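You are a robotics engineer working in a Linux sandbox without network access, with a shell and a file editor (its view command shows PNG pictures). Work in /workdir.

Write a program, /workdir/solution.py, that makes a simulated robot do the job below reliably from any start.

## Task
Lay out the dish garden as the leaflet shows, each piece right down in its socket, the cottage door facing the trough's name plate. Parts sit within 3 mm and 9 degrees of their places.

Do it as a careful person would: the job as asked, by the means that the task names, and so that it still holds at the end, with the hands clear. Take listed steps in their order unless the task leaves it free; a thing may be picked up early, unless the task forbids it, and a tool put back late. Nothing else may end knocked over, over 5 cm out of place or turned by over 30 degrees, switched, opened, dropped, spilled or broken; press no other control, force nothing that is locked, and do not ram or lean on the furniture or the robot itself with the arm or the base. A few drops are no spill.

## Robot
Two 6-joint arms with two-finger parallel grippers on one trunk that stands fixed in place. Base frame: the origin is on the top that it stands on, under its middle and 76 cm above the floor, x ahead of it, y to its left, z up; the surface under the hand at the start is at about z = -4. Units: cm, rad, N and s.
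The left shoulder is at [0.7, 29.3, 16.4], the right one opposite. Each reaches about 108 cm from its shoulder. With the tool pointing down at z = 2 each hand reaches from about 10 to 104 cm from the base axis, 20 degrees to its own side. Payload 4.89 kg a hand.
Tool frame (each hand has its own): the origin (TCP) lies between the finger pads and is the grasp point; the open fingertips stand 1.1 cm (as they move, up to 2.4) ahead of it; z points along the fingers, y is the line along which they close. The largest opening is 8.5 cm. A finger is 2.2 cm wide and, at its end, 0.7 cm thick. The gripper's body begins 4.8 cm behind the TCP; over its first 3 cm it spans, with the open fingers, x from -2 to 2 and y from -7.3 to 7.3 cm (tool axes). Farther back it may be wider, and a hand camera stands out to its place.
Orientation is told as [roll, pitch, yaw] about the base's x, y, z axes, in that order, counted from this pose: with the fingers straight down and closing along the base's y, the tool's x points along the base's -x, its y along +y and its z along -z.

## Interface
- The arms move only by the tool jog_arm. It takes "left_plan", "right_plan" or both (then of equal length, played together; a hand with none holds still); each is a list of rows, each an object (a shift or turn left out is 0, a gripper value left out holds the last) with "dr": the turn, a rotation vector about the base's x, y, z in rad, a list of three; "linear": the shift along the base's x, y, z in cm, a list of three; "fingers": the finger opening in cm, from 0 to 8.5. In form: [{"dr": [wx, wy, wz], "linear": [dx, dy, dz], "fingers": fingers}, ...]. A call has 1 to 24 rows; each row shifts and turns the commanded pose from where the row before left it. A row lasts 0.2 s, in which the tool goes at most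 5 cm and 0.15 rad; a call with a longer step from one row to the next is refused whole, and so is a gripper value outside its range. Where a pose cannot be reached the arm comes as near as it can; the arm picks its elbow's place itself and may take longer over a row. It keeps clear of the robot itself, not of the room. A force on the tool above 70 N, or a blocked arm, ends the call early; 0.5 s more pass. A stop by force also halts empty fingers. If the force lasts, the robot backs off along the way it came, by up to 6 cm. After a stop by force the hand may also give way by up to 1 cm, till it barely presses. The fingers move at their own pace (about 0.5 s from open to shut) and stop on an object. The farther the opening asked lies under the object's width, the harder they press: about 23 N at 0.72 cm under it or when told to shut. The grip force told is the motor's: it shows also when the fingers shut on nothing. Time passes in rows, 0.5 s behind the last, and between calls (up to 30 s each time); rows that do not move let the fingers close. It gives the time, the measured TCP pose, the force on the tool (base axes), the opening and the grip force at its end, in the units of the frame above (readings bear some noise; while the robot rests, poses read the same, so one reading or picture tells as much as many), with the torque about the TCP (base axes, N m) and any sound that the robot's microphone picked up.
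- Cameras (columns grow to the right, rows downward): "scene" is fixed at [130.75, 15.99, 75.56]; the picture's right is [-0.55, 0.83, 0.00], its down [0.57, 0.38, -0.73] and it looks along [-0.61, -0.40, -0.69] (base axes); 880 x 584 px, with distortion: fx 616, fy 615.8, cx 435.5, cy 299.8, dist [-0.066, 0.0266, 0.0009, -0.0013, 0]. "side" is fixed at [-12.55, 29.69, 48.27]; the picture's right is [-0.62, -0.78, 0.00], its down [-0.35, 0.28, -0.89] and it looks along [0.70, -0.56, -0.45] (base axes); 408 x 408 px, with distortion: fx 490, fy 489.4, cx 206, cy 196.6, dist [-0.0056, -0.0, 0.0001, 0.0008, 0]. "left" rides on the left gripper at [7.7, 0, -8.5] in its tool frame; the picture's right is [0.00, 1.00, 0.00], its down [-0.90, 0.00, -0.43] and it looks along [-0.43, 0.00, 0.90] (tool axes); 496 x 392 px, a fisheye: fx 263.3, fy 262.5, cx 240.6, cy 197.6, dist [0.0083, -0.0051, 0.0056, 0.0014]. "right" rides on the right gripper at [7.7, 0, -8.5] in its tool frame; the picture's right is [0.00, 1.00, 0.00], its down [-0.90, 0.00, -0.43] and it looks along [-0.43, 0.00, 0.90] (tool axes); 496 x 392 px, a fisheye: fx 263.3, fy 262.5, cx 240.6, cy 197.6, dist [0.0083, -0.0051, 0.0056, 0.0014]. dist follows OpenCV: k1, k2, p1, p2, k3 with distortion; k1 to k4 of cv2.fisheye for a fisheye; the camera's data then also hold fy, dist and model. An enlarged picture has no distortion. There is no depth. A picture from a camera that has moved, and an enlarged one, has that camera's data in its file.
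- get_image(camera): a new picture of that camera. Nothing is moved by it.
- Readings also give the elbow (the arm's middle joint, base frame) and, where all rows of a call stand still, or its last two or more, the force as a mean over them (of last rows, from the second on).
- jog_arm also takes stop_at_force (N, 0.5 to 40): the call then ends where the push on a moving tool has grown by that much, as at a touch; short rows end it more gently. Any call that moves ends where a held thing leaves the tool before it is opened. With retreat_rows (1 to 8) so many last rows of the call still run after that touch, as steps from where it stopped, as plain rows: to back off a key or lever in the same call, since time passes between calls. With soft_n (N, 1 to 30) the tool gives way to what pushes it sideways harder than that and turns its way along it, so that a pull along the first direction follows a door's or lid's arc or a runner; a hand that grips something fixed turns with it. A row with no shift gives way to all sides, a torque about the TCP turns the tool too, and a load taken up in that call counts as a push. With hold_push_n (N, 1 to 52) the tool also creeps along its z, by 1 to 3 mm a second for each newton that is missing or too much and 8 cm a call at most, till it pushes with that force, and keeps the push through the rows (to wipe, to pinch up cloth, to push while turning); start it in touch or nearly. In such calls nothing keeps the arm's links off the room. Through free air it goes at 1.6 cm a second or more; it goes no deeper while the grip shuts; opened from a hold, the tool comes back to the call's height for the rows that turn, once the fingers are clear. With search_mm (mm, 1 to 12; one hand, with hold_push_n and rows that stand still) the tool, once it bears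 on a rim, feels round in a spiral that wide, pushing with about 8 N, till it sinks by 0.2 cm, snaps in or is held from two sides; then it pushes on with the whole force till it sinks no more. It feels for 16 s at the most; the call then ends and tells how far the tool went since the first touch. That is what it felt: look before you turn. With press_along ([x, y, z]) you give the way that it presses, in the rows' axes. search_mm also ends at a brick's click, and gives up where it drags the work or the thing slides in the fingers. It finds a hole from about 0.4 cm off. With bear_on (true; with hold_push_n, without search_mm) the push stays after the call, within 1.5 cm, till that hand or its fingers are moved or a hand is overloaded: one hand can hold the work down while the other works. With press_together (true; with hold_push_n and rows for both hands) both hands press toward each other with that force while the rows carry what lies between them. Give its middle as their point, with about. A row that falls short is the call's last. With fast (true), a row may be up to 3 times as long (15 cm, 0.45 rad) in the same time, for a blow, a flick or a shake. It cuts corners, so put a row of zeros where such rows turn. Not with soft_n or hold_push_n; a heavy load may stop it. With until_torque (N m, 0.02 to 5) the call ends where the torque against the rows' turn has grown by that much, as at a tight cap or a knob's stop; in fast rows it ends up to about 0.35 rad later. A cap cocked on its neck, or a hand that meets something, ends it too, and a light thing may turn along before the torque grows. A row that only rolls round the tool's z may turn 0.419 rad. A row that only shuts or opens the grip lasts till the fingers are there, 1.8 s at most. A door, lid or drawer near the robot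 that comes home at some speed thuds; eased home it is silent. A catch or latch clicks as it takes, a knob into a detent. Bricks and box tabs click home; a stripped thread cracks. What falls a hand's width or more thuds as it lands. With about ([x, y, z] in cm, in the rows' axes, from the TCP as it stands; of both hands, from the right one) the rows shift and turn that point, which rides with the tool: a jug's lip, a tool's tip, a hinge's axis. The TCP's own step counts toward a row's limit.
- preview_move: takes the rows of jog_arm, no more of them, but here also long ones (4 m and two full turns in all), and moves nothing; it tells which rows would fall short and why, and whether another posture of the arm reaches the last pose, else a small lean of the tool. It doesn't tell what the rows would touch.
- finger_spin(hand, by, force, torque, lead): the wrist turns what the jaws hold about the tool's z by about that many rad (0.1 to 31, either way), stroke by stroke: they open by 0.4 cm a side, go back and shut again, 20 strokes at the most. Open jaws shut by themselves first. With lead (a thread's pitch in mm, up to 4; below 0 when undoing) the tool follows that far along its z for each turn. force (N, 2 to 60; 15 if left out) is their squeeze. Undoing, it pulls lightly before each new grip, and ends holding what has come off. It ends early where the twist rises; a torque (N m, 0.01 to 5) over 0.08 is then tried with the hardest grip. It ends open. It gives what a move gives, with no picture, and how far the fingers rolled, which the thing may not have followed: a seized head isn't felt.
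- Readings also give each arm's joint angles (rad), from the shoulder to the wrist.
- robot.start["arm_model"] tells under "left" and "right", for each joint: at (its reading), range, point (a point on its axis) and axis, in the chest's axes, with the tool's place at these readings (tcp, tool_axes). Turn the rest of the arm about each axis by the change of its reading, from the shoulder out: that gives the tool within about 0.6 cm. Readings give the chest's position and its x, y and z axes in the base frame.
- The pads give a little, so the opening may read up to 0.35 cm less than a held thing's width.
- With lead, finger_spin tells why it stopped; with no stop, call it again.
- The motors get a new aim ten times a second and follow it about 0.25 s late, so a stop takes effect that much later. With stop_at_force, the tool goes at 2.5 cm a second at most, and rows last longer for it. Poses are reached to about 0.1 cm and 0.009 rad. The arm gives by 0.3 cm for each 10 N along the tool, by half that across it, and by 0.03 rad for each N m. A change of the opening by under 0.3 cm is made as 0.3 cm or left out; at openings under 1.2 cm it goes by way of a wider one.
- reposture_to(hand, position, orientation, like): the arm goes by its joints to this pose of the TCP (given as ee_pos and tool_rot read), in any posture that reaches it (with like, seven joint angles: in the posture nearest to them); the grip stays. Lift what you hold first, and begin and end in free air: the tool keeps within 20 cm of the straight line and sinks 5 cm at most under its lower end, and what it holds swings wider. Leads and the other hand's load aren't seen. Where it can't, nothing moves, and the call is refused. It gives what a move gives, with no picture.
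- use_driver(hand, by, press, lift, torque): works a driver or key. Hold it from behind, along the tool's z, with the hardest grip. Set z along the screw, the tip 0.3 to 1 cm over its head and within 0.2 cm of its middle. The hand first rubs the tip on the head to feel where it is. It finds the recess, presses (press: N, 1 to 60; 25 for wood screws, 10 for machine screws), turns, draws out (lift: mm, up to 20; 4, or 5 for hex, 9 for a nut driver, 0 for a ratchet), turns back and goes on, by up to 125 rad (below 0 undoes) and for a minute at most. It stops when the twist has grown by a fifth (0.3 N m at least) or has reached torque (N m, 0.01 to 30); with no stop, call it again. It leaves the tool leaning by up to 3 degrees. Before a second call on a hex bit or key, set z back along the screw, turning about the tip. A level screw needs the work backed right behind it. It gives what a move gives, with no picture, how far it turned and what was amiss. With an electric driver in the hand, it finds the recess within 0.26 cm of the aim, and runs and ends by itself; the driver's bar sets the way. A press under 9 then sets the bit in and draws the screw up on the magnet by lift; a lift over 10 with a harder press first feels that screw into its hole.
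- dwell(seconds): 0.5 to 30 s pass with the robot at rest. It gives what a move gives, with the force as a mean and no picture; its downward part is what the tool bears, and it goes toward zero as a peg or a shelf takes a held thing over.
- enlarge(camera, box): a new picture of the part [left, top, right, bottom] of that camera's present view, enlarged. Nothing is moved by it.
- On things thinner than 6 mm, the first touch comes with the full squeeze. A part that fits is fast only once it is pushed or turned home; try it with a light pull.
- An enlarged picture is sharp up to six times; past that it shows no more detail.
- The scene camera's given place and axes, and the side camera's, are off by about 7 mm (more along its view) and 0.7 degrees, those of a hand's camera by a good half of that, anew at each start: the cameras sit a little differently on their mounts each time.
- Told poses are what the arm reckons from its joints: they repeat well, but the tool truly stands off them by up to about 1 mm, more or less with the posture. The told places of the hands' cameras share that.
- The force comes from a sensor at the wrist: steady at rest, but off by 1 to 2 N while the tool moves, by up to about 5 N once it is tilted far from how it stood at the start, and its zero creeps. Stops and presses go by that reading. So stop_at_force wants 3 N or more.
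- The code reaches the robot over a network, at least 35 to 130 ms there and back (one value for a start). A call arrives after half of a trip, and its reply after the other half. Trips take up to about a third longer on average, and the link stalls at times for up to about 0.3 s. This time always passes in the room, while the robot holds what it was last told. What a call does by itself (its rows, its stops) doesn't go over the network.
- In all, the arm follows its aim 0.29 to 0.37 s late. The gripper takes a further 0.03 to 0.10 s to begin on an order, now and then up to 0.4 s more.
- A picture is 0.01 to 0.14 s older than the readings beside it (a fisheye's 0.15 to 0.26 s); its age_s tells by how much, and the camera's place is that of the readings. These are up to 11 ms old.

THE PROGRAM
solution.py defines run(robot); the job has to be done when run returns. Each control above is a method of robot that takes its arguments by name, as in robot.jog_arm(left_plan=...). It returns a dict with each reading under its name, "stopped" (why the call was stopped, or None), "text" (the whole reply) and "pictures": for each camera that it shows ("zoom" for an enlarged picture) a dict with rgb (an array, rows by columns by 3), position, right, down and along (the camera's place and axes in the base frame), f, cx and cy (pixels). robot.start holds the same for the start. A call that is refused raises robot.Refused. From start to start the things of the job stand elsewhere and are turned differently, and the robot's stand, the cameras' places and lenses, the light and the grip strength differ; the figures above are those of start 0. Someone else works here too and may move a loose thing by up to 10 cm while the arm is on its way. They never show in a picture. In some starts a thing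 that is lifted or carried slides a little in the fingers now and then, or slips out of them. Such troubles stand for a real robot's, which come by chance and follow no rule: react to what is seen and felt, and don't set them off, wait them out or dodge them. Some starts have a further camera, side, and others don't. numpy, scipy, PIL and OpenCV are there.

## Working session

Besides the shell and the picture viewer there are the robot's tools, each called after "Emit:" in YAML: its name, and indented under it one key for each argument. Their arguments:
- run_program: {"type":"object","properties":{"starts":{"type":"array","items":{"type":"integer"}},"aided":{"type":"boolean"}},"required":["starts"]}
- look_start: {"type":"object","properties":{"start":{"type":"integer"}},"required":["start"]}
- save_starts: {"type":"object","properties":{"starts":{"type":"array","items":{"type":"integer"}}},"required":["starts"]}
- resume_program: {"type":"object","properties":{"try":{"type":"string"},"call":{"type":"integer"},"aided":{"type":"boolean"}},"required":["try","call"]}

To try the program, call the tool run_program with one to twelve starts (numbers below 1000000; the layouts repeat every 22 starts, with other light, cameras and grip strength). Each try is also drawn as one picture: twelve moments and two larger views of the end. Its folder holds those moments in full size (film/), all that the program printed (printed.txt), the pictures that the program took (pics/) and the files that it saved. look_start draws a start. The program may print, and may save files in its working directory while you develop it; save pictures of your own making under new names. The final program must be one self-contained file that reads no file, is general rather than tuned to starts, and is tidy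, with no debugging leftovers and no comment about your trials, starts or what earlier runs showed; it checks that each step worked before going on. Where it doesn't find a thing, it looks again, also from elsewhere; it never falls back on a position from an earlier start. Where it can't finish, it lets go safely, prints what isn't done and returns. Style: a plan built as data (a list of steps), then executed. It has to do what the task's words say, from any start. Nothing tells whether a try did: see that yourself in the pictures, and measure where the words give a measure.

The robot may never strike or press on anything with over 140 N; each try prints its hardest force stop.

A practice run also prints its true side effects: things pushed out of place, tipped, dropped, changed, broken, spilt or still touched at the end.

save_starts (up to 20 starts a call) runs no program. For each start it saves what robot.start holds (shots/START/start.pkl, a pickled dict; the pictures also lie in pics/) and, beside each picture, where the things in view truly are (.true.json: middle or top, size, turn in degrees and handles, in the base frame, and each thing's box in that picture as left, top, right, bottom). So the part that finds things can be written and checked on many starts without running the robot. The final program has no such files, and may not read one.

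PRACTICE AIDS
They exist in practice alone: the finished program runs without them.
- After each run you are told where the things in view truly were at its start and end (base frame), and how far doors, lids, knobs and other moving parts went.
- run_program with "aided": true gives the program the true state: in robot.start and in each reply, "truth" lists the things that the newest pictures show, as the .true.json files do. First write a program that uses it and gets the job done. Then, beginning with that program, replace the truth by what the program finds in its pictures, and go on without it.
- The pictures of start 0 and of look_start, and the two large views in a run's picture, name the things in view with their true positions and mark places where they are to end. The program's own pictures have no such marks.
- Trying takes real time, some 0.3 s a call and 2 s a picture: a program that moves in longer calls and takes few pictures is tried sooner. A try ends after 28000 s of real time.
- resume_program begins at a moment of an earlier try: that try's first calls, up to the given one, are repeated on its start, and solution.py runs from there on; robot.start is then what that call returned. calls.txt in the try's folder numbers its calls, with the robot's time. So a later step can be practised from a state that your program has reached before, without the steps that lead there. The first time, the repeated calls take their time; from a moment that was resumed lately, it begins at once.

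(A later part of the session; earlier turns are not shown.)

Emit:
run_program:
  starts: [30,306,330,334,335,336,338,341,344,347,349,351]
  aided: true

```text
start 30: the program ran to its end; ended at 1120 s after 526 calls; force stops 0; side effects: none; picture: runs/032_start30/film.png
truly, at the start (base frame, cm): cottage middle [45.5, -31.2, -0.7], turned 153.0 degrees; cottage roof middle [21.6, -25.2, -2.1], turned -50.0 degrees; cottage chimney middle [54.8, -28.3, -1.1], turned -44.0 degrees; plug fern middle [103.3, -19.6, -1.1], turned 177.0 degrees; garden toadstool middle [55.9, -8.8, -0.7], turned 16.0 degrees; picket fence middle [35.5, -24.5, -0.8], turned -180.0 degrees; wishing well middle [27.8, -39.5, -1.3], turned -71.0 degrees; plug nerve plant middle [100.3, -6.8, -0.3], turned -27.0 degrees; lantern post middle [51.3, -27.1, -0.6], turned 177.0 degrees; picket fence middle [35.5, -17.4, -0.8], turned -180.0 degrees; garden bridge middle [40.9, -6.1, -0.9], turned -178.0 degrees; lantern firebox middle [91.6, -0.9, -2.9], turned -67.0 degrees; garden toadstool middle [29.7, -0.6, -1.9], turned 21.0 degrees; plug echeveria middle [31.1, -6.4, -0.2], turned 33.0 degrees; lantern roof middle [48.6, -6.7, -1.7], turned 60.0 degrees; straw beehive middle [88.1, -39.9, -2.8], turned 179.0 degrees
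truly, at the end (base frame, cm): cottage middle [83.5, -23.8, 1.9], turned -179.0 degrees; cottage roof middle [83.5, -23.7, 5.0], turned 179.0 degrees; cottage chimney middle [82.4, -23.7, 6.7], turned -1.0 degrees; plug fern middle [76.7, -24.8, 2.3], turned 40.0 degrees; garden toadstool middle [85.8, -17.9, 1.5], turned 53.0 degrees; picket fence middle [78.6, -12.7, 1.4], turned 180.0 degrees; wishing well middle [79.6, -17.5, 2.5], turned 0.0 degrees; plug nerve plant middle [68.6, -24.8, 1.9], turned -177.0 degrees; lantern post middle [64.7, -13.5, 1.6], turned 123.0 degrees; picket fence middle [84.8, -12.7, 1.4], turned -1.0 degrees; garden bridge middle [72.0, -18.1, 1.3], turned -180.0 degrees; lantern firebox middle [64.6, -13.5, 4.2], turned -86.0 degrees; garden toadstool middle [69.2, -13.1, 1.5], turned 15.0 degrees; plug echeveria middle [64.0, -24.7, 2.0], turned 114.0 degrees; lantern roof middle [64.6, -13.5, 5.9], turned 32.0 degrees; straw beehive middle [64.2, -19.2, 1.5], turned -162.0 degrees
cottage roof: the hand has no room to set it down
Every piece was seen to sit in its place.

start 306: the program ran to its end; ended at 966 s after 450 calls; force stops 0; side effects: none; picture: runs/032_start306/film.png
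truly, at the start (base frame, cm): cottage middle [35.9, -42.4, -1.9], turned 4.0 degrees; cottage roof middle [25.1, -6.0, -2.2], turned -160.0 degrees; cottage chimney middle [37.7, -25.6, -1.1], turned -35.0 degrees; plug fern middle [87.4, -38.9, 0.1], turned 21.0 degrees; garden toadstool middle [62.3, -8.8, -0.7], turned 120.0 degrees; picket fence middle [35.5, -29.5, -0.8], turned -180.0 degrees; wishing well middle [49.0, -24.9, -0.1], turned -37.0 degrees; plug nerve plant middle [83.3, -2.6, -2.6], turned -168.0 degrees; lantern post middle [24.9, -39.4, -0.6], turned 133.0 degrees; picket fence middle [35.5, -22.4, -0.8], turned 180.0 degrees; garden bridge middle [43.2, -36.5, -0.9], turned -169.0 degrees; lantern firebox middle [89.7, -10.3, -1.6], turned 155.0 degrees; garden toadstool middle [49.7, -33.1, -0.7], turned 21.0 degrees; plug echeveria middle [49.6, -14.5, -0.2], turned 104.0 degrees; lantern roof middle [18.9, -29.0, -2.9], turned 37.0 degrees; straw beehive middle [71.2, -1.2, -2.8], turned -6.0 degrees
truly, at the end (base frame, cm): cottage middle [83.6, -28.8, 1.9], turned 180.0 degrees; cottage roof middle [83.6, -28.8, 5.0], turned -180.0 degrees; cottage chimney middle [82.5, -28.8, 6.7], turned 0.0 degrees; plug fern middle [76.8, -29.6, 2.3], turned -57.0 degrees; garden toadstool middle [85.8, -22.9, 1.5], turned 121.0 degrees; picket fence middle [78.6, -17.7, 1.4], turned -180.0 degrees; wishing well middle [79.5, -22.7, 2.5], turned 0.0 degrees; plug nerve plant middle [68.7, -29.7, 1.9], turned 112.0 degrees; lantern post middle [64.7, -18.5, 1.6], turned -12.0 degrees; picket fence middle [84.8, -17.7, 1.4], turned 0.0 degrees; garden bridge middle [72.0, -23.1, 1.3], turned 0.0 degrees; lantern firebox middle [64.7, -18.5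, 4.2], turned 27.0 degrees; garden toadstool middle [69.2, -18.1, 1.5], turned 46.0 degrees; plug echeveria middle [64.1, -29.7, 2.0], turned 123.0 degrees; lantern roof middle [64.6, -18.6, 5.9], turned 129.0 degrees; straw beehive middle [64.2, -24.3, 1.5], turned -134.0 degrees
Every piece was seen to sit in its place.

start 330: the program ran to its end; ended at 1348 s after 624 calls; force stops 0; side effects: none; picture: runs/032_start330/film.png
truly, at the start (base frame, cm): cottage middle [48.5, -31.8, -0.7], turned -180.0 degrees; cottage roof middle [61.2, -14.4, -1.1], turned -57.0 degrees; cottage chimney middle [35.3, -23.7, -1.1], turned -9.0 degrees; plug fern middle [102.8, -40.2, -2.5], turned -37.0 degrees; garden toadstool middle [63.3, -4.7, -0.7], turned 103.0 degrees; picket fence middle [40.5, -24.5, -0.8], turned -180.0 degrees; wishing well middle [50.1, -0.9, -1.3], turned -122.0 degrees; plug nerve plant middle [105.8, -18.6, -0.3], turned 171.0 degrees; lantern post middle [53.8, -23.0, -0.6], turned -140.0 degrees; picket fence middle [40.5, -17.4, -0.8], turned -180.0 degrees; garden bridge middle [60.8, -28.3, -0.9], turned 23.0 degrees; lantern firebox middle [94.2, -37.8, -2.9], turned -175.0 degrees; garden toadstool middle [22.4, -23.8, -1.9], turned 147.0 degrees; plug echeveria middle [41.1, -38.5, -1.4], turned -36.0 degrees; lantern roof middle [23.5, -10.3, -2.9], turned 147.0 degrees; straw beehive middle [81.7, -7.0, -0.8], turned -170.0 degrees
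truly, at the end (base frame, cm): cottage middle [88.5, -23.8, 1.9], turned -180.0 degrees; cottage roof middle [88.5, -23.9, 5.0], turned -179.0 degrees; cottage chimney middle [87.3, -23.9, 6.7], turned -89.0 degrees; plug fern middle [81.7, -24.7, 2.3], turned 6.0 degrees; garden toadstool middle [90.8, -17.8, 1.5], turned -43.0 degrees; picket fence middle [83.6, -12.7, 1.4], turned -180.0 degrees; wishing well middle [84.5, -17.6, 2.5], turned 179.0 degrees; plug nerve plant middle [73.9, -24.7, 1.9], turned 13.0 degrees; lantern post middle [69.7, -13.5, 1.6], turned -166.0 degrees; picket fence middle [89.8, -12.7, 1.4], turned 0.0 degrees; garden bridge middle [77.1, -18.1, 1.3], turned 0.0 degrees; lantern firebox middle [69.7, -13.6, 4.2], turned 139.0 degrees; garden toadstool middle [74.2, -13.1, 1.5], turned -176.0 degrees; plug echeveria middle [68.9, -25.0, 2.0], turned -96.0 degrees; lantern roof middle [69.7, -13.5, 5.9], turned -135.0 degrees; straw beehive middle [69.2, -19.3, 1.5], turned 114.0 degrees
fern: it doesn't sit in the hand as it should
yellow toadstool: it slipped out of the fingers
yellow toadstool: it slipped out of the fingers
fence: it slipped out of the fingers
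Every piece was seen to sit in its place.

start 334: the program ran to its end; ended at 1290 s after 556 calls; force stops 0; side effects: none; picture: runs/032_start334/film.png
truly, at the start (base frame, cm): cottage middle [37.0, -45.1, -1.9], turned 90.0 degrees; cottage roof middle [49.5, -16.1, -1.1], turned -61.0 degrees; cottage chimney middle [55.4, -35.1, -1.1], turned 75.0 degrees; plug fern middle [82.3, -10.3, 0.1], turned 134.0 degrees; garden toadstool middle [67.6, -9.7, -0.7], turned -81.0 degrees; picket fence middle [35.5, -29.5, -0.8], turned -180.0 degrees; wishing well middle [32.6, -6.0, -1.3], turned 57.0 degrees; plug nerve plant middle [106.2, -34.0, -2.8], turned 83.0 degrees; lantern post middle [41.1, -37.2, -0.6], turned -91.0 degrees; picket fence middle [35.5, -22.4, -0.8], turned 180.0 degrees; garden bridge middle [39.2, -15.1, -0.9], turned 127.0 degrees; lantern firebox middle [92.5, -13.3, -1.6], turned 13.0 degrees; garden toadstool middle [73.3, -10.4, -0.7], turned -144.0 degrees; plug echeveria middle [58.7, -11.3, -0.2], turned -42.0 degrees; lantern roof middle [24.0, -6.5, -2.3], turned -98.0 degrees; straw beehive middle [91.3, -8.9, -0.8], turned -107.0 degrees
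truly, at the end (base frame, cm): cottage middle [83.2, -28.7, 1.9], turned -180.0 degrees; cottage roof middle [83.2, -28.6, 5.0], turned -179.0 degrees; cottage chimney middle [81.9, -28.6, 6.7], turned 91.0 degrees; plug fern middle [76.4, -29.8, 2.3], turned 54.0 degrees; garden toadstool middle [85.4, -22.8, 1.5], turned -99.0 degrees; picket fence middle [78.2, -17.7, 1.4], turned -179.0 degrees; wishing well middle [79.2, -22.6, 2.5], turned 1.0 degrees; plug nerve plant middle [68.6, -30.0, 1.9], turned -116.0 degrees; lantern post middle [64.3, -18.6, 1.6], turned -107.0 degrees; picket fence middle [84.4, -17.6, 1.4], turned 1.0 degrees; garden bridge middle [71.7, -23.1, 1.3], turned -179.0 degrees; lantern firebox middle [64.3, -18.6, 4.2], turned -98.0 degrees; garden toadstool middle [68.8, -18.2, 1.5], turned -58.0 degrees; plug echeveria middle [63.6, -30.1, 2.0], turned -97.0 degrees; lantern roof middle [64.3, -18.5, 5.9], turned -74.0 degrees; straw beehive middle [63.9, -24.4, 1.5], turned 155.0 degrees
cottage roof: the fingers closed on nothing
Every piece was seen to sit in its place.

start 335: the program ran to its end; ended at 1041 s after 498 calls; force stops 0; side effects: none; picture: runs/032_start335/film.png
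truly, at the start (base frame, cm): cottage middle [43.5, -36.8, -0.7], turned -180.0 degrees; cottage roof middle [52.4, -36.1, -1.1], turned 169.0 degrees; cottage chimney middle [46.1, -25.1, -1.1], turned -31.0 degrees; plug fern middle [100.6, -36.7, 0.1], turned -85.0 degrees; garden toadstool middle [22.1, -33.4, -1.9], turned 79.0 degrees; picket fence middle [35.5, -29.5, -0.8], turned -180.0 degrees; wishing well middle [25.8, -9.1, -0.1], turned -161.0 degrees; plug nerve plant middle [91.4, -46.7, -1.5], turned 0.0 degrees; lantern post middle [37.6, -3.3, -3.0], turned -12.0 degrees; picket fence middle [35.5, -22.4, -0.8], turned -180.0 degrees; garden bridge middle [52.3, -18.6, -0.9], turned -154.0 degrees; lantern firebox middle [70.2, -5.6, -2.9], turned 0.0 degrees; garden toadstool middle [17.9, -27.1, -1.9], turned -149.0 degrees; plug echeveria middle [33.9, -44.3, -1.4], turned -34.0 degrees; lantern roof middle [43.4, -7.2, -2.2], turned 28.0 degrees; straw beehive middle [90.3, -38.6, -0.8], turned -53.0 degrees
truly, at the end (base frame, cm): cottage middle [83.5, -28.7, 1.9], turned -180.0 degrees; cottage roof middle [83.5, -28.7, 5.0], turned -179.0 degrees; cottage chimney middle [82.3, -28.8, 6.7], turned -89.0 degrees; plug fern middle [76.8, -29.8, 2.3], turned 175.0 degrees; garden toadstool middle [85.8, -22.8, 1.5], turned 95.0 degrees; picket fence middle [78.6, -17.7, 1.4], turned -180.0 degrees; wishing well middle [79.4, -22.6, 2.5], turned 180.0 degrees; plug nerve plant middle [69.0, -29.8, 1.9], turned -41.0 degrees; lantern post middle [64.6, -18.4, 1.6], turned -163.0 degrees; picket fence middle [84.8, -17.6, 1.4], turned 1.0 degrees; garden bridge middle [72.0, -23.0, 1.3], turned -179.0 degrees; lantern firebox middle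 [64.7, -18.4, 4.2], turned -141.0 degrees; garden toadstool middle [69.1, -18.0, 1.5], turned -105.0 degrees; plug echeveria middle [64.2, -29.8, 2.0], turned 74.0 degrees; lantern roof middle [64.7, -18.4, 5.9], turned -73.0 degrees; straw beehive middle [64.2, -24.3, 1.5], turned -76.0 degrees
Every piece was seen to sit in its place.

start 336: the program ran to its end; ended at 1041 s after 466 calls; force stops 0; side effects: none; picture: runs/032_start336/film.png
truly, at the start (base frame, cm): cottage middle [47.2, -29.6, -0.7], turned -144.0 degrees; cottage roof middle [39.1, -37.7, -2.3], turned 2.0 degrees; cottage chimney middle [58.4, -21.1, -1.1], turned 57.0 degrees; plug fern middle [104.6, -16.2, 0.1], turned 62.0 degrees; garden toadstool middle [58.3, -13.4, -0.7], turned -104.0 degrees; picket fence middle [40.5, -24.5, -0.8], turned 180.0 degrees; wishing well middle [25.7, -26.8, -1.3], turned 117.0 degrees; plug nerve plant middle [92.1, -39.5, -1.5], turned -48.0 degrees; lantern post middle [55.9, -1.1, -1.8], turned -114.0 degrees; picket fence middle [40.5, -17.4, -0.8], turned 180.0 degrees; garden bridge middle [25.9, -6.9, -2.1], turned 104.0 degrees; lantern firebox middle [109.3, -34.1, -2.8], turned 4.0 degrees; garden toadstool middle [76.6, -0.4, -1.9], turned 46.0 degrees; plug echeveria middle [36.8, -5.3, -0.2], turned 23.0 degrees; lantern roof middle [50.0, -13.0, -1.7], turned -131.0 degrees; straw beehive middle [72.8, -5.2, -0.8], turned -57.0 degrees
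truly, at the end (base frame, cm): cottage middle [88.1, -23.7, 1.9], turned -180.0 degrees; cottage roof middle [88.1, -23.7, 5.0], turned -180.0 degrees; cottage chimney middle [86.8, -23.7, 6.7], turned 0.0 degrees; plug fern middle [81.4, -24.6, 2.3], turned -73.0 degrees; garden toadstool middle [90.3, -17.9, 1.5], turned -114.0 degrees; picket fence middle [83.1, -12.7, 1.4], turned -180.0 degrees; wishing well middle [84.0, -17.6, 2.5], turned -179.0 degrees; plug nerve plant middle [73.5, -25.1, 1.9], turned -72.0 degrees; lantern post middle [69.2, -13.6, 1.6], turned 152.0 degrees; picket fence middle [89.3, -12.6, 1.4], turned -179.0 degrees; garden bridge middle [76.6, -18.2, 1.3], turned -180.0 degrees; lantern firebox middle [69.1, -13.6, 4.2], turned 62.0 degrees; garden toadstool middle [73.7, -13.2, 1.5], turned 12.0 degrees; plug echeveria middle [68.8, -25.0, 2.0], turned 52.0 degrees; lantern roof middle [69.2, -13.6, 5.9], turned -132.0 degrees; straw beehive middle [68.8, -19.4, 1.5], turned 3.0 degrees
Every piece was seen to sit in its place.

start 338: the program ran to its end; ended at 1166 s after 537 calls; force stops 0; side effects: none; picture: runs/032_start338/film.png
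truly, at the start (base frame, cm): cottage middle [45.5, -31.2, -0.7], turned 153.0 degrees; cottage roof middle [21.6, -25.2, -2.1], turned -50.0 degrees; cottage chimney middle [54.8, -28.3, -1.1], turned -44.0 degrees; plug fern middle [103.3, -19.6, -1.1], turned 177.0 degrees; garden toadstool middle [55.9, -8.8, -0.7], turned 16.0 degrees; picket fence middle [35.5, -24.5, -0.8], turned -180.0 degrees; wishing well middle [27.8, -39.5, -1.3], turned -71.0 degrees; plug nerve plant middle [100.3, -6.8, -0.3], turned -27.0 degrees; lantern post middle [51.3, -27.1, -0.6], turned 177.0 degrees; picket fence middle [35.5, -17.4, -0.8], turned -180.0 degrees; garden bridge middle [40.9, -6.1, -0.9], turned -178.0 degrees; lantern firebox middle [91.6, -0.9, -2.9], turned -67.0 degrees; garden toadstool middle [29.7, -0.6, -1.9], turned 21.0 degrees; plug echeveria middle [31.1, -6.4, -0.2], turned 33.0 degrees; lantern roof middle [48.6, -6.7, -1.7], turned 60.0 degrees; straw beehive middle [88.1, -39.9, -2.8], turned 179.0 degrees
truly, at the end (base frame, cm): cottage middle [83.5, -23.8, 1.9], turned -179.0 degrees; cottage roof middle [83.4, -23.8, 5.0], turned -180.0 degrees; cottage chimney middle [82.2, -23.8, 6.7], turned 0.0 degrees; plug fern middle [76.8, -24.9, 2.3], turned 52.0 degrees; garden toadstool middle [85.8, -17.9, 1.5], turned 42.0 degrees; picket fence middle [78.7, -12.7, 1.4], turned 180.0 degrees; wishing well middle [79.5, -17.6, 2.5], turned 0.0 degrees; plug nerve plant middle [68.6, -24.8, 1.9], turned -178.0 degrees; lantern post middle [64.7, -13.5, 1.6], turned 133.0 degrees; picket fence middle [84.8, -12.7, 1.4], turned 0.0 degrees; garden bridge middle [72.0, -18.1, 1.3], turned 180.0 degrees; lantern firebox middle [64.8, -13.5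, 4.2], turned -89.0 degrees; garden toadstool middle [69.2, -13.1, 1.5], turned 18.0 degrees; plug echeveria middle [64.1, -24.7, 2.0], turned 123.0 degrees; lantern roof middle [64.8, -13.6, 5.9], turned 30.0 degrees; straw beehive middle [64.2, -19.3, 1.5], turned 166.0 degrees
nerve plant: the hand has no room to set it down
Every piece was seen to sit in its place.

start 341: the program ran to its end; ended at 1229 s after 539 calls; force stops 0; side effects: none; picture: runs/032_start341/film.png
truly, at the start (base frame, cm): cottage middle [48.5, -31.8, -0.7], turned -180.0 degrees; cottage roof middle [56.3, -16.1, -1.1], turned 7.0 degrees; cottage chimney middle [41.5, -6.5, -1.1], turned 143.0 degrees; plug fern middle [108.9, -12.6, -2.8], turned -40.0 degrees; garden toadstool middle [33.1, -39.7, -1.9], turned -122.0 degrees; picket fence middle [40.5, -24.5, -0.8], turned -180.0 degrees; wishing well middle [57.6, -7.5, -0.1], turned -6.0 degrees; plug nerve plant middle [103.1, -39.1, -2.5], turned 12.0 degrees; lantern post middle [62.9, -4.8, -0.6], turned 46.0 degrees; picket fence middle [40.5, -17.4, -0.8], turned 180.0 degrees; garden bridge middle [37.6, -1.4, -1.5], turned 97.0 degrees; lantern firebox middle [96.8, -20.1, -1.6], turned 73.0 degrees; garden toadstool middle [30.4, -5.4, -0.7], turned -159.0 degrees; plug echeveria middle [25.3, -29.4, -1.4], turned -115.0 degrees; lantern roof middle [49.0, -3.4, -1.7], turned -22.0 degrees; straw beehive middle [92.6, -34.6, -0.8], turned 67.0 degrees
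truly, at the end (base frame, cm): cottage middle [88.6, -23.9, 1.9], turned 180.0 degrees; cottage roof middle [88.5, -23.9, 5.0], turned -180.0 degrees; cottage chimney middle [87.4, -23.9, 6.7], turned 90.0 degrees; plug fern middle [81.9, -24.9, 2.3], turned 150.0 degrees; garden toadstool middle [90.8, -17.9, 1.5], turned -11.0 degrees; picket fence middle [83.6, -12.7, 1.4], turned -180.0 degrees; wishing well middle [84.5, -17.6, 2.5], turned 0.0 degrees; plug nerve plant middle [73.7, -24.7, 1.9], turned 94.0 degrees; lantern post middle [69.7, -13.6, 1.6], turned 37.0 degrees; picket fence middle [89.8, -12.8, 1.4], turned -180.0 degrees; garden bridge middle [77.0, -18.1, 1.3], turned -180.0 degrees; lantern firebox middle [69.7, -13.6, 4.2], turned -55.0 degrees; garden toadstool middle [74.3, -13.1, 1.5], turned -127.0 degrees; plug echeveria middle [68.8, -25.0, 2.0], turned -117.0 degrees; lantern roof middle [69.7, -13.5, 5.9], turned -48.0 degrees; straw beehive middle [69.2, -19.3, 1.5], turned 12.0 degrees
Every piece was seen to sit in its place.

start 344: the program ran to its end; ended at 2595 s after 501 calls; force stops 0; side effects: none; picture: runs/032_start344/film.png
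truly, at the start (base frame, cm): cottage middle [39.7, -39.4, -2.2], turned 12.0 degrees; cottage roof middle [59.0, -26.0, -1.1], turned 43.0 degrees; cottage chimney middle [43.6, -5.5, -1.1], turned 93.0 degrees; plug fern middle [96.3, -40.6, -1.1], turned -152.0 degrees; garden toadstool middle [67.8, -4.9, -0.7], turned 139.0 degrees; picket fence middle [40.5, -24.5, -0.8], turned -180.0 degrees; wishing well middle [48.2, -5.3, -0.1], turned 43.0 degrees; plug nerve plant middle [106.1, -20.0, -0.3], turned 82.0 degrees; lantern post middle [32.5, -19.1, -0.6], turned 178.0 degrees; picket fence middle [40.5, -17.4, -0.8], turned -180.0 degrees; garden bridge middle [48.4, -23.2, -0.9], turned -137.0 degrees; lantern firebox middle [105.1, -27.1, -1.6], turned 142.0 degrees; garden toadstool middle [27.2, -25.5, -1.9], turned -147.0 degrees; plug echeveria middle [30.9, -37.8, -1.4], turned -15.0 degrees; lantern roof middle [55.0, -5.5, -1.7], turned 144.0 degrees; straw beehive middle [87.2, 3.9, -2.8], turned -54.0 degrees
truly, at the end (base frame, cm): cottage middle [65.7, 5.9, -2.2], turned -134.0 degrees; cottage roof middle [59.0, -26.0, -1.1], turned 43.0 degrees; cottage chimney middle [43.6, -5.5, -1.1], turned 93.0 degrees; plug fern middle [81.9, -24.8, 2.3], turned 177.0 degrees; garden toadstool middle [67.8, -4.9, -0.7], turned 139.0 degrees; picket fence middle [40.5, -24.5, -0.8], turned -180.0 degrees; wishing well middle [48.2, -5.3, -0.1], turned 43.0 degrees; plug nerve plant middle [73.9, -25.0, 1.9], turned -77.0 degrees; lantern post middle [32.5, -19.1, -0.6], turned 178.0 degrees; picket fence middle [40.5, -17.4, -0.8], turned -180.0 degrees; garden bridge middle [48.4, -23.2, -0.9], turned -137.0 degrees; lantern firebox middle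 [105.1, -27.1, -1.6], turned 142.0 degrees; garden toadstool middle [27.2, -25.5, -1.9], turned -147.0 degrees; plug echeveria middle [69.2, -25.0, 2.0], turned -4.0 degrees; lantern roof middle [55.0, -5.5, -1.7], turned 144.0 degrees; straw beehive middle [87.2, 3.9, -2.8], turned -54.0 degrees
CRASH ^^^^^^^^^^^^^^^^^
  File "solution.py", line 1845, in jog
    self.take(self.robot.jog_arm(**{side + "_plan": rows}, **options))
              ~~~~~~~~~~~~~~~~~~^^^^^^^^^^^^^^^^^^^^^^^^^^^^^^^^^^^^^
  File "solution.py", line 2556, in call
    raise TimeoutError('dev limit')
TimeoutError: dev limit

start 347: the program ran to its end; ended at 1143 s after 500 calls; force stops 0; side effects: none; picture: runs/032_start347/film.png
truly, at the start (base frame, cm): cottage middle [43.5, -31.8, -0.7], turned -180.0 degrees; cottage roof middle [33.1, -37.1, -2.1], turned -116.0 degrees; cottage chimney middle [18.9, -15.8, -2.3], turned -123.0 degrees; plug fern middle [92.1, -4.8, 0.1], turned 169.0 degrees; garden toadstool middle [37.2, -13.5, -0.7], turned 128.0 degrees; picket fence middle [35.5, -24.5, -0.8], turned -180.0 degrees; wishing well middle [28.3, -41.7, -2.7], turned 7.0 degrees; plug nerve plant middle [93.2, -27.2, -0.3], turned -91.0 degrees; lantern post middle [36.1, -5.9, -0.6], turned 125.0 degrees; picket fence middle [35.5, -17.4, -0.8], turned -180.0 degrees; garden bridge middle [30.6, -20.4, -0.9], turned -1.0 degrees; lantern firebox middle [72.2, -6.1, -1.6], turned 147.0 degrees; garden toadstool middle [42.6, -4.8, -0.7], turned 120.0 degrees; plug echeveria middle [54.1, -22.0, -0.2], turned -121.0 degrees; lantern roof middle [22.6, -22.7, -2.1], turned 158.0 degrees; straw beehive middle [100.6, -16.7, -0.8], turned -63.0 degrees
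truly, at the end (base frame, cm): cottage middle [83.5, -23.8, 1.9], turned -180.0 degrees; cottage roof middle [83.6, -23.8, 5.0], turned 180.0 degrees; cottage chimney middle [82.4, -23.8, 6.7], turned 0.0 degrees; plug fern middle [76.7, -24.8, 2.3], turned 19.0 degrees; garden toadstool middle [85.8, -17.9, 1.5], turned 105.0 degrees; picket fence middle [78.6, -12.7, 1.4], turned 180.0 degrees; wishing well middle [79.5, -17.6, 2.5], turned -1.0 degrees; plug nerve plant middle [68.7, -24.7, 1.9], turned 138.0 degrees; lantern post middle [64.8, -13.4, 1.6], turned 50.0 degrees; picket fence middle [84.8, -12.6, 1.4], turned 1.0 degrees; garden bridge middle [72.0, -18.0, 1.3], turned -180.0 degrees; lantern firebox middle [64.8, -13.4, 4.2], turned 136.0 degrees; garden toadstool middle [69.2, -13.0, 1.5], turned 144.0 degrees; plug echeveria middle [63.8, -24.9, 2.0], turned -137.0 degrees; lantern roof middle [64.8, -13.4, 5.9], turned -18.0 degrees; straw beehive middle [64.2, -19.2, 1.5], turned 162.0 degrees
nerve plant: the fingers closed on nothing
Every piece was seen to sit in its place.

start 349: the program ran to its end; ended at 1286 s after 549 calls; force stops 0; side effects: none; picture: runs/032_start349/film.png
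truly, at the start (base frame, cm): cottage middle [40.1, -39.9, -1.9], turned 113.0 degrees; cottage roof middle [32.1, -40.1, -2.3], turned -174.0 degrees; cottage chimney middle [53.0, -29.8, -1.1], turned 163.0 degrees; plug fern middle [105.4, -39.2, -1.1], turned -50.0 degrees; garden toadstool middle [27.8, -24.8, -1.9], turned -134.0 degrees; picket fence middle [40.5, -24.5, -0.8], turned -180.0 degrees; wishing well middle [57.6, -22.9, -0.1], turned -77.0 degrees; plug nerve plant middle [91.3, -5.4, -0.3], turned -48.0 degrees; lantern post middle [37.0, 1.0, -3.0], turned -6.0 degrees; picket fence middle [40.5, -17.4, -0.8], turned -180.0 degrees; garden bridge middle [45.0, -11.4, -0.9], turned 169.0 degrees; lantern firebox middle [108.6, -28.4, -2.8], turned -19.0 degrees; garden toadstool middle [43.6, -4.5, -0.7], turned 126.0 degrees; plug echeveria middle [24.0, -8.8, -1.4], turned -157.0 degrees; lantern roof middle [58.3, -8.1, -1.7], turned -100.0 degrees; straw beehive middle [77.2, -2.2, -2.0], turned 152.0 degrees
truly, at the end (base frame, cm): cottage middle [88.4, -23.6, 1.9], turned 180.0 degrees; cottage roof middle [88.4, -23.6, 5.0], turned 180.0 degrees; cottage chimney middle [87.2, -23.6, 6.7], turned -180.0 degrees; plug fern middle [81.8, -24.4, 2.3], turned -88.0 degrees; garden toadstool middle [90.7, -17.7, 1.5], turned -94.0 degrees; picket fence middle [89.8, -12.5, 1.4], turned 0.0 degrees; wishing well middle [84.4, -17.4, 2.5], turned 1.0 degrees; plug nerve plant middle [73.8, -24.5, 1.9], turned 46.0 degrees; lantern post middle [69.7, -13.3, 1.6], turned -138.0 degrees; picket fence middle [83.5, -12.5, 1.4], turned -180.0 degrees; garden bridge middle [76.9, -17.9, 1.3], turned 0.0 degrees; lantern firebox middle [69.7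, -13.4, 4.2], turned -178.0 degrees; garden toadstool middle [74.1, -12.9, 1.5], turned 154.0 degrees; plug echeveria middle [68.9, -24.9, 2.0], turned -66.0 degrees; lantern roof middle [69.7, -13.4, 5.9], turned -150.0 degrees; straw beehive middle [69.2, -19.1, 1.5], turned 48.0 degrees
Every piece was seen to sit in its place.

start 351: the program ran to its end; ended at 1190 s after 535 calls; force stops 0; side effects: none; picture: runs/032_start351/film.png
truly, at the start (base frame, cm): cottage middle [34.9, -44.9, -1.9], turned 83.0 degrees; cottage roof middle [43.7, -35.8, -1.1], turned 172.0 degrees; cottage chimney middle [40.0, -20.8, -1.1], turned -105.0 degrees; plug fern middle [88.6, -4.1, -2.6], turned 169.0 degrees; garden toadstool middle [19.0, -13.4, -1.9], turned -157.0 degrees; picket fence middle [35.5, -29.5, -0.8], turned -180.0 degrees; wishing well middle [48.4, -14.2, -0.1], turned 64.0 degrees; plug nerve plant middle [102.7, -31.6, -1.5], turned -101.0 degrees; lantern post middle [17.8, -29.2, -3.0], turned 149.0 degrees; picket fence middle [35.5, -22.4, -0.8], turned 180.0 degrees; garden bridge middle [38.0, -9.2, -1.5], turned 93.0 degrees; lantern firebox middle [95.8, -41.6, -2.8], turned 38.0 degrees; garden toadstool middle [55.4, -21.9, -0.7], turned -145.0 degrees; plug echeveria middle [24.3, -45.3, -2.6], turned 163.0 degrees; lantern roof middle [24.0, -7.1, -2.2], turned -164.0 degrees; straw beehive middle [96.2, -26.8, -0.8], turned -167.0 degrees
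truly, at the end (base frame, cm): cottage middle [83.5, -28.8, 1.9], turned 180.0 degrees; cottage roof middle [83.5, -28.8, 5.0], turned -180.0 degrees; cottage chimney middle [82.4, -28.8, 6.7], turned -90.0 degrees; plug fern middle [76.7, -29.7, 2.3], turned 6.0 degrees; garden toadstool middle [85.8, -22.9, 1.5], turned -160.0 degrees; picket fence middle [78.6, -17.7, 1.4], turned 180.0 degrees; wishing well middle [79.5, -22.6, 2.5], turned 0.0 degrees; plug nerve plant middle [68.6, -29.8, 1.9], turned 139.0 degrees; lantern post middle [64.7, -18.5, 1.6], turned -172.0 degrees; picket fence middle [84.8, -17.7, 1.4], turned 0.0 degrees; garden bridge middle [72.0, -23.1, 1.3], turned -180.0 degrees; lantern firebox middle [64.7, -18.5, 4.2], turned -13.0 degrees; garden toadstool middle [69.2, -18.1, 1.5], turned -121.0 degrees; plug echeveria middle [64.2, -29.9, 2.0], turned 16.0 degrees; lantern roof middle [64.7, -18.4, 5.9], turned 17.0 degrees; straw beehive middle [64.2, -24.3, 1.5], turned 121.0 degrees
cottage: the fingers closed on nothing
Every piece was seen to sit in its place.
```

```bash
cd /workdir; ls; ls src; wc -l src/*; tail -c 6000 runs/032_start344/out.txt
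```

```text
__pycache__
build.py
dev
pics
runs
shots
snap
solution.py
src
start0
v
a_geometry.py
b_arm.py
c_space.py
d_paints.py
e_shapes.py
f_sight.py
g_kit.py
h_bench.py
i_finding.py
j_moves.py
k_rig.py
l_plan.py
m_scout.py
n_job.py
   148 src/a_geometry.py
   120 src/b_arm.py
   210 src/c_space.py
    52 src/d_paints.py
    90 src/e_shapes.py
   344 src/f_sight.py
   188 src/g_kit.py
   179 src/h_bench.py
   209 src/i_finding.py
   248 src/j_moves.py
   114 src/k_rig.py
    24 src/l_plan.py
   222 src/m_scout.py
   311 src/n_job.py
  2459 total
.0 yaw 4 S True | TRUE err [-0.07  0.26 -0.  ] tilt 0 yaw -15.0 foot -4.0
 84 t1667 c314 move echeveria right seat w2.40 cost 2.3 tilts 40/40 cam low tip-foot [-0.71 -0.41  2.11] 
 85 t1676 c318 gripped 2.75 2.40 [-1.5, 1.1, 1.1] 
 86 t1690 c326 sight echeveria q 0.93 foot [-10.77  -5.7    1.49] tilt 0.1 yaw 15  moved [ 0.05 -0.14 -0.01] 0.31 | TRUE err [-0.1   0.2  -0.01] tilt 0 yaw -4.0 foot 1.5 REG [('track', 0.63), ('r', 0.85, [0.02, 0.03]), ('s', 0.65, [-0.03, -0.04])]
 87 t1699 c329 touch [ 0.07 -0.    0.02] [-1.0, 1.3, 1.7] True 
 88 t1702 c333 check echeveria q 0.83 foot [-10.79  -5.6   -0.61] tilt 0.2 yaw 0  off [ 0.02 -0.01 -0.01] | TRUE err [-0.2   0.08 -0.01] tilt 0 yaw -4.0 foot -0.6 REG [('track', 0.64), ('s', 0.64, [-0.0, -0.0]), ('r', 0.83, [0.02, 0.03])]
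 89 t1702 c333 move nerve plant right seat w2.40 cost 1.6 tilts 30/30 cam low tip-foot [0.5  0.13 1.98] 
 90 t1712 c337 confirm nerve plant q 0.58 foot [26.31 -0.98 -2.81] tilt 0.0 yaw -6 S True | TRUE err [-0.01 -0.29 -0.06] tilt 0 yaw 82.0 foot -2.8
 91 t1712 c337 move nerve plant right seat w2.40 cost 1.3 tilts 30/30 cam low tip-foot [0.5  0.13 1.98] 
 92 t1720 c341 gripped 3.28 2.40 [0.9, 1.3, 0.5] 
 93 t1738 c349 sight nerve plant q 0.91 foot [-6.02 -5.39  1.56] tilt 1.5 yaw -165  moved [-0.08  0.11  0.06] 1.21 | TRUE err [-0.07  0.16  0.01] tilt 2 yaw -77.0 foot 1.5 REG [('track', 0.63), ('r', 0.81, [0.05, 0.03]), ('s', 0.64, [-0.05, -0.03])]
 94 t1746 c352 touch [ 0.   -0.03  0.05] [-1.8, 1.6, 0.9] True 
 95 t1749 c356 check nerve plant q 0.78 foot [-6.   -5.51 -0.59] tilt 0.1 yaw 0  off [ 0.   -0.02  0.01] | TRUE err [-0.12  0.18 -0.04] tilt 0 yaw -77.0 foot -0.6 REG [('track', 0.63), ('s', 0.64, [0.0, -0.0]), ('r', 0.76, [0.05, 0.03])]
 96 t1749 c356 move fern right seat w2.40 cost 1.6 tilts 30/30 cam low tip-foot [-0.23 -0.85  1.96] 
 97 t1756 c359 confirm fern q 0.55 foot [ 16.4  -21.38  -4.01] tilt 0.0 yaw 17 S True | TRUE err [-0.12 -0.09  0.04] tilt 0 yaw -152.0 foot -4.0
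 98 t1756 c359 move fern right seat w2.40 cost 1.4 tilts 30/30 cam low tip-foot [-0.13 -0.5   1.98] 
 99 t1765 c363 gripped 3.19 2.40 [-1.4, 2.1, 0.7] 
100 t1774 c370 sight fern q 0.79 foot [ 2.14 -5.54  1.5 ] tilt 1.3 yaw -15  moved [ 0.13 -0.04  0.02] 1.41 | TRUE err [-0.14 -0.01 -0.05] tilt 1 yaw 177.0 foot 1.5 REG [('track', 0.61), ('r', 0.82, [0.02, 0.05]), ('s', 0.62, [-0.03, -0.06])]
101 t1782 c373 touch [-0.01 -0.03  0.  ] [-1.6, 1.8, 1.1] True 
102 t1786 c377 check fern q 0.74 foot [ 2.   -5.52 -0.59] tilt 0.1 yaw -0  off [-0.   -0.02  0.01] | TRUE err [-0.12 -0.03  0.06] tilt 0 yaw 177.0 foot -0.6 REG [('track', 0.62), ('s', 0.62, [-0.0, -0.0]), ('r', 0.87, [0.03, 0.03])]
103 t1808 c384 study cottage q 0.60 foot [-40.55 -18.07  -2.14] tilt 89.9 yaw -168  | TRUE err [-0.02 -0.02  0.07] tilt 90 yaw 12.0 foot -4.0
104 t1808 c384 move cottage right fetch w3.62 cost 1.5 tilts 30/30 cam low tip-foot [0.02 0.97 2.55] 
105 t1828 c387 confirm cottage q 0.60 foot [-40.59 -17.98  -2.1 ] tilt 90.0 yaw -168  True | TRUE err [-0.06  0.06  0.09] tilt 90 yaw 12.0 foot -4.0
106 t1828 c387 move cottage right fetch w3.62 cost 1.4 tilts 30/30 cam low tip-foot [0.02 0.97 2.55] 
107 t1841 c391 gripped 4.64 3.62 [-0.7, 2.6, 0.7] 
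108 t1886 c406 study cottage q 0.48 foot [-12.58  23.61  -2.07] tilt 91.6 yaw 46  | TRUE err [-0.01 -0.13  0.07] tilt 90 yaw -134.0 foot -4.0
109 t1961 c418 found cottage q 0.30 foot [-9.28 41.65  1.02] tilt 135.8 yaw 155  | TRUE err [ 4.28 17.81  1.71] tilt 90 yaw -134.0 foot -4.0 REG [('track', 0.71)]
110 t2006 c426 study cottage q 0.00 
111 t2441 c482 found cottage q 0.55 foot [13.   40.12  0.1 ] tilt 109.8 yaw -52  | TRUE err [28.88 15.75  1.59] tilt 90 yaw -134.0 foot -4.0 REG [('track', 0.71)]
112 t2484 c489 study cottage q 0.05 foot [15.12 42.02  0.1 ] tilt 114.6 yaw -58  | TRUE err [31.01 17.4   1.43] tilt 90 yaw -134.0 foot -4.0
113 t2521 c492 found firebox q 0.56 foot [-15.1    4.32   0.43] tilt 131.7 yaw 110  | TRUE err [-39.77  11.49   1.23] tilt 0 yaw 142.0 foot -2.8
114 t2559 c499 study firebox q 0.04 foot [-14.81   6.89  -0.33] tilt 135.3 yaw 114  | TRUE err [-39.44  14.2    0.41] tilt 0 yaw 142.0 foot -2.8
Traceback (most recent call last):
  File "solution.py", line 2585, in run
    _run(_Spy(robot))
    ~~~~^^^^^^^^^^^^^
  File "solution.py", line 2480, in run
    action(gardener, *arguments)
    ~~~~~~^^^^^^^^^^^^^^^^^^^^^^
  File "solution.py", line 2438, in seat
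    if piece.seated or support and not support.seated or not self.locate(piece):
                                                             ~~~~~~~~~~~^^^^^^^
  File "solution.py", line 2134, in locate
    self.find([piece])
    ~~~~~~~~~^^^^^^^^^
  File "solution.py", line 2098, in find
    for new, older in self.lookouts(wanted[0].last_seen):
                      ~~~~~~~~~~~~~^^^^^^^^^^^^^^^^^^^^^
  File "solution.py", line 2094, in lookouts
    yield self.look_from(spot, 14, sight, 32), wide
          ~~~~~~~~~~~~~~^^^^^^^^^^^^^^^^^^^^^
  File "solution.py", line 2012, in look_from
    self.go(posture, effort=100)
    ~~~~~~~^^^^^^^^^^^^^^^^^^^^^
  File "solution.py", line 1982, in go
    self.rig.follow(self.side, path, opening)
    ~~~~~~~~~~~~~~~^^^^^^^^^^^^^^^^^^^^^^^^^^
  File "solution.py", line 1894, in follow
    if not self.play(side, np.array(tools[:-1]), opening):
           ~~~~~~~~~^^^^^^^^^^^^^^^^^^^^^^^^^^^^^^^^^^^^^
  File "solution.py", line 1863, in play
    if not self.jog(side, rows, **options):
           ~~~~~~~~^^^^^^^^^^^^^^^^^^^^^^^
  File "solution.py", line 1845, in jog
    self.take(self.robot.jog_arm(**{side + "_plan": rows}, **options))
              ~~~~~~~~~~~~~~~~~~^^^^^^^^^^^^^^^^^^^^^^^^^^^^^^^^^^^^^
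  File "solution.py", line 2556, in call
    raise TimeoutError('dev limit')
TimeoutError: dev limit

115 t2595 c501 end cpu 1855.32 real 5537.57 ['cottage', 'cottage roof', 'chimney', 'beehive', 'bridge', 'well', 'yellow toadstool', 'red toadstool', 'fence', 'fence', 'lantern post', 'firebox', 'lantern roof'] 
```

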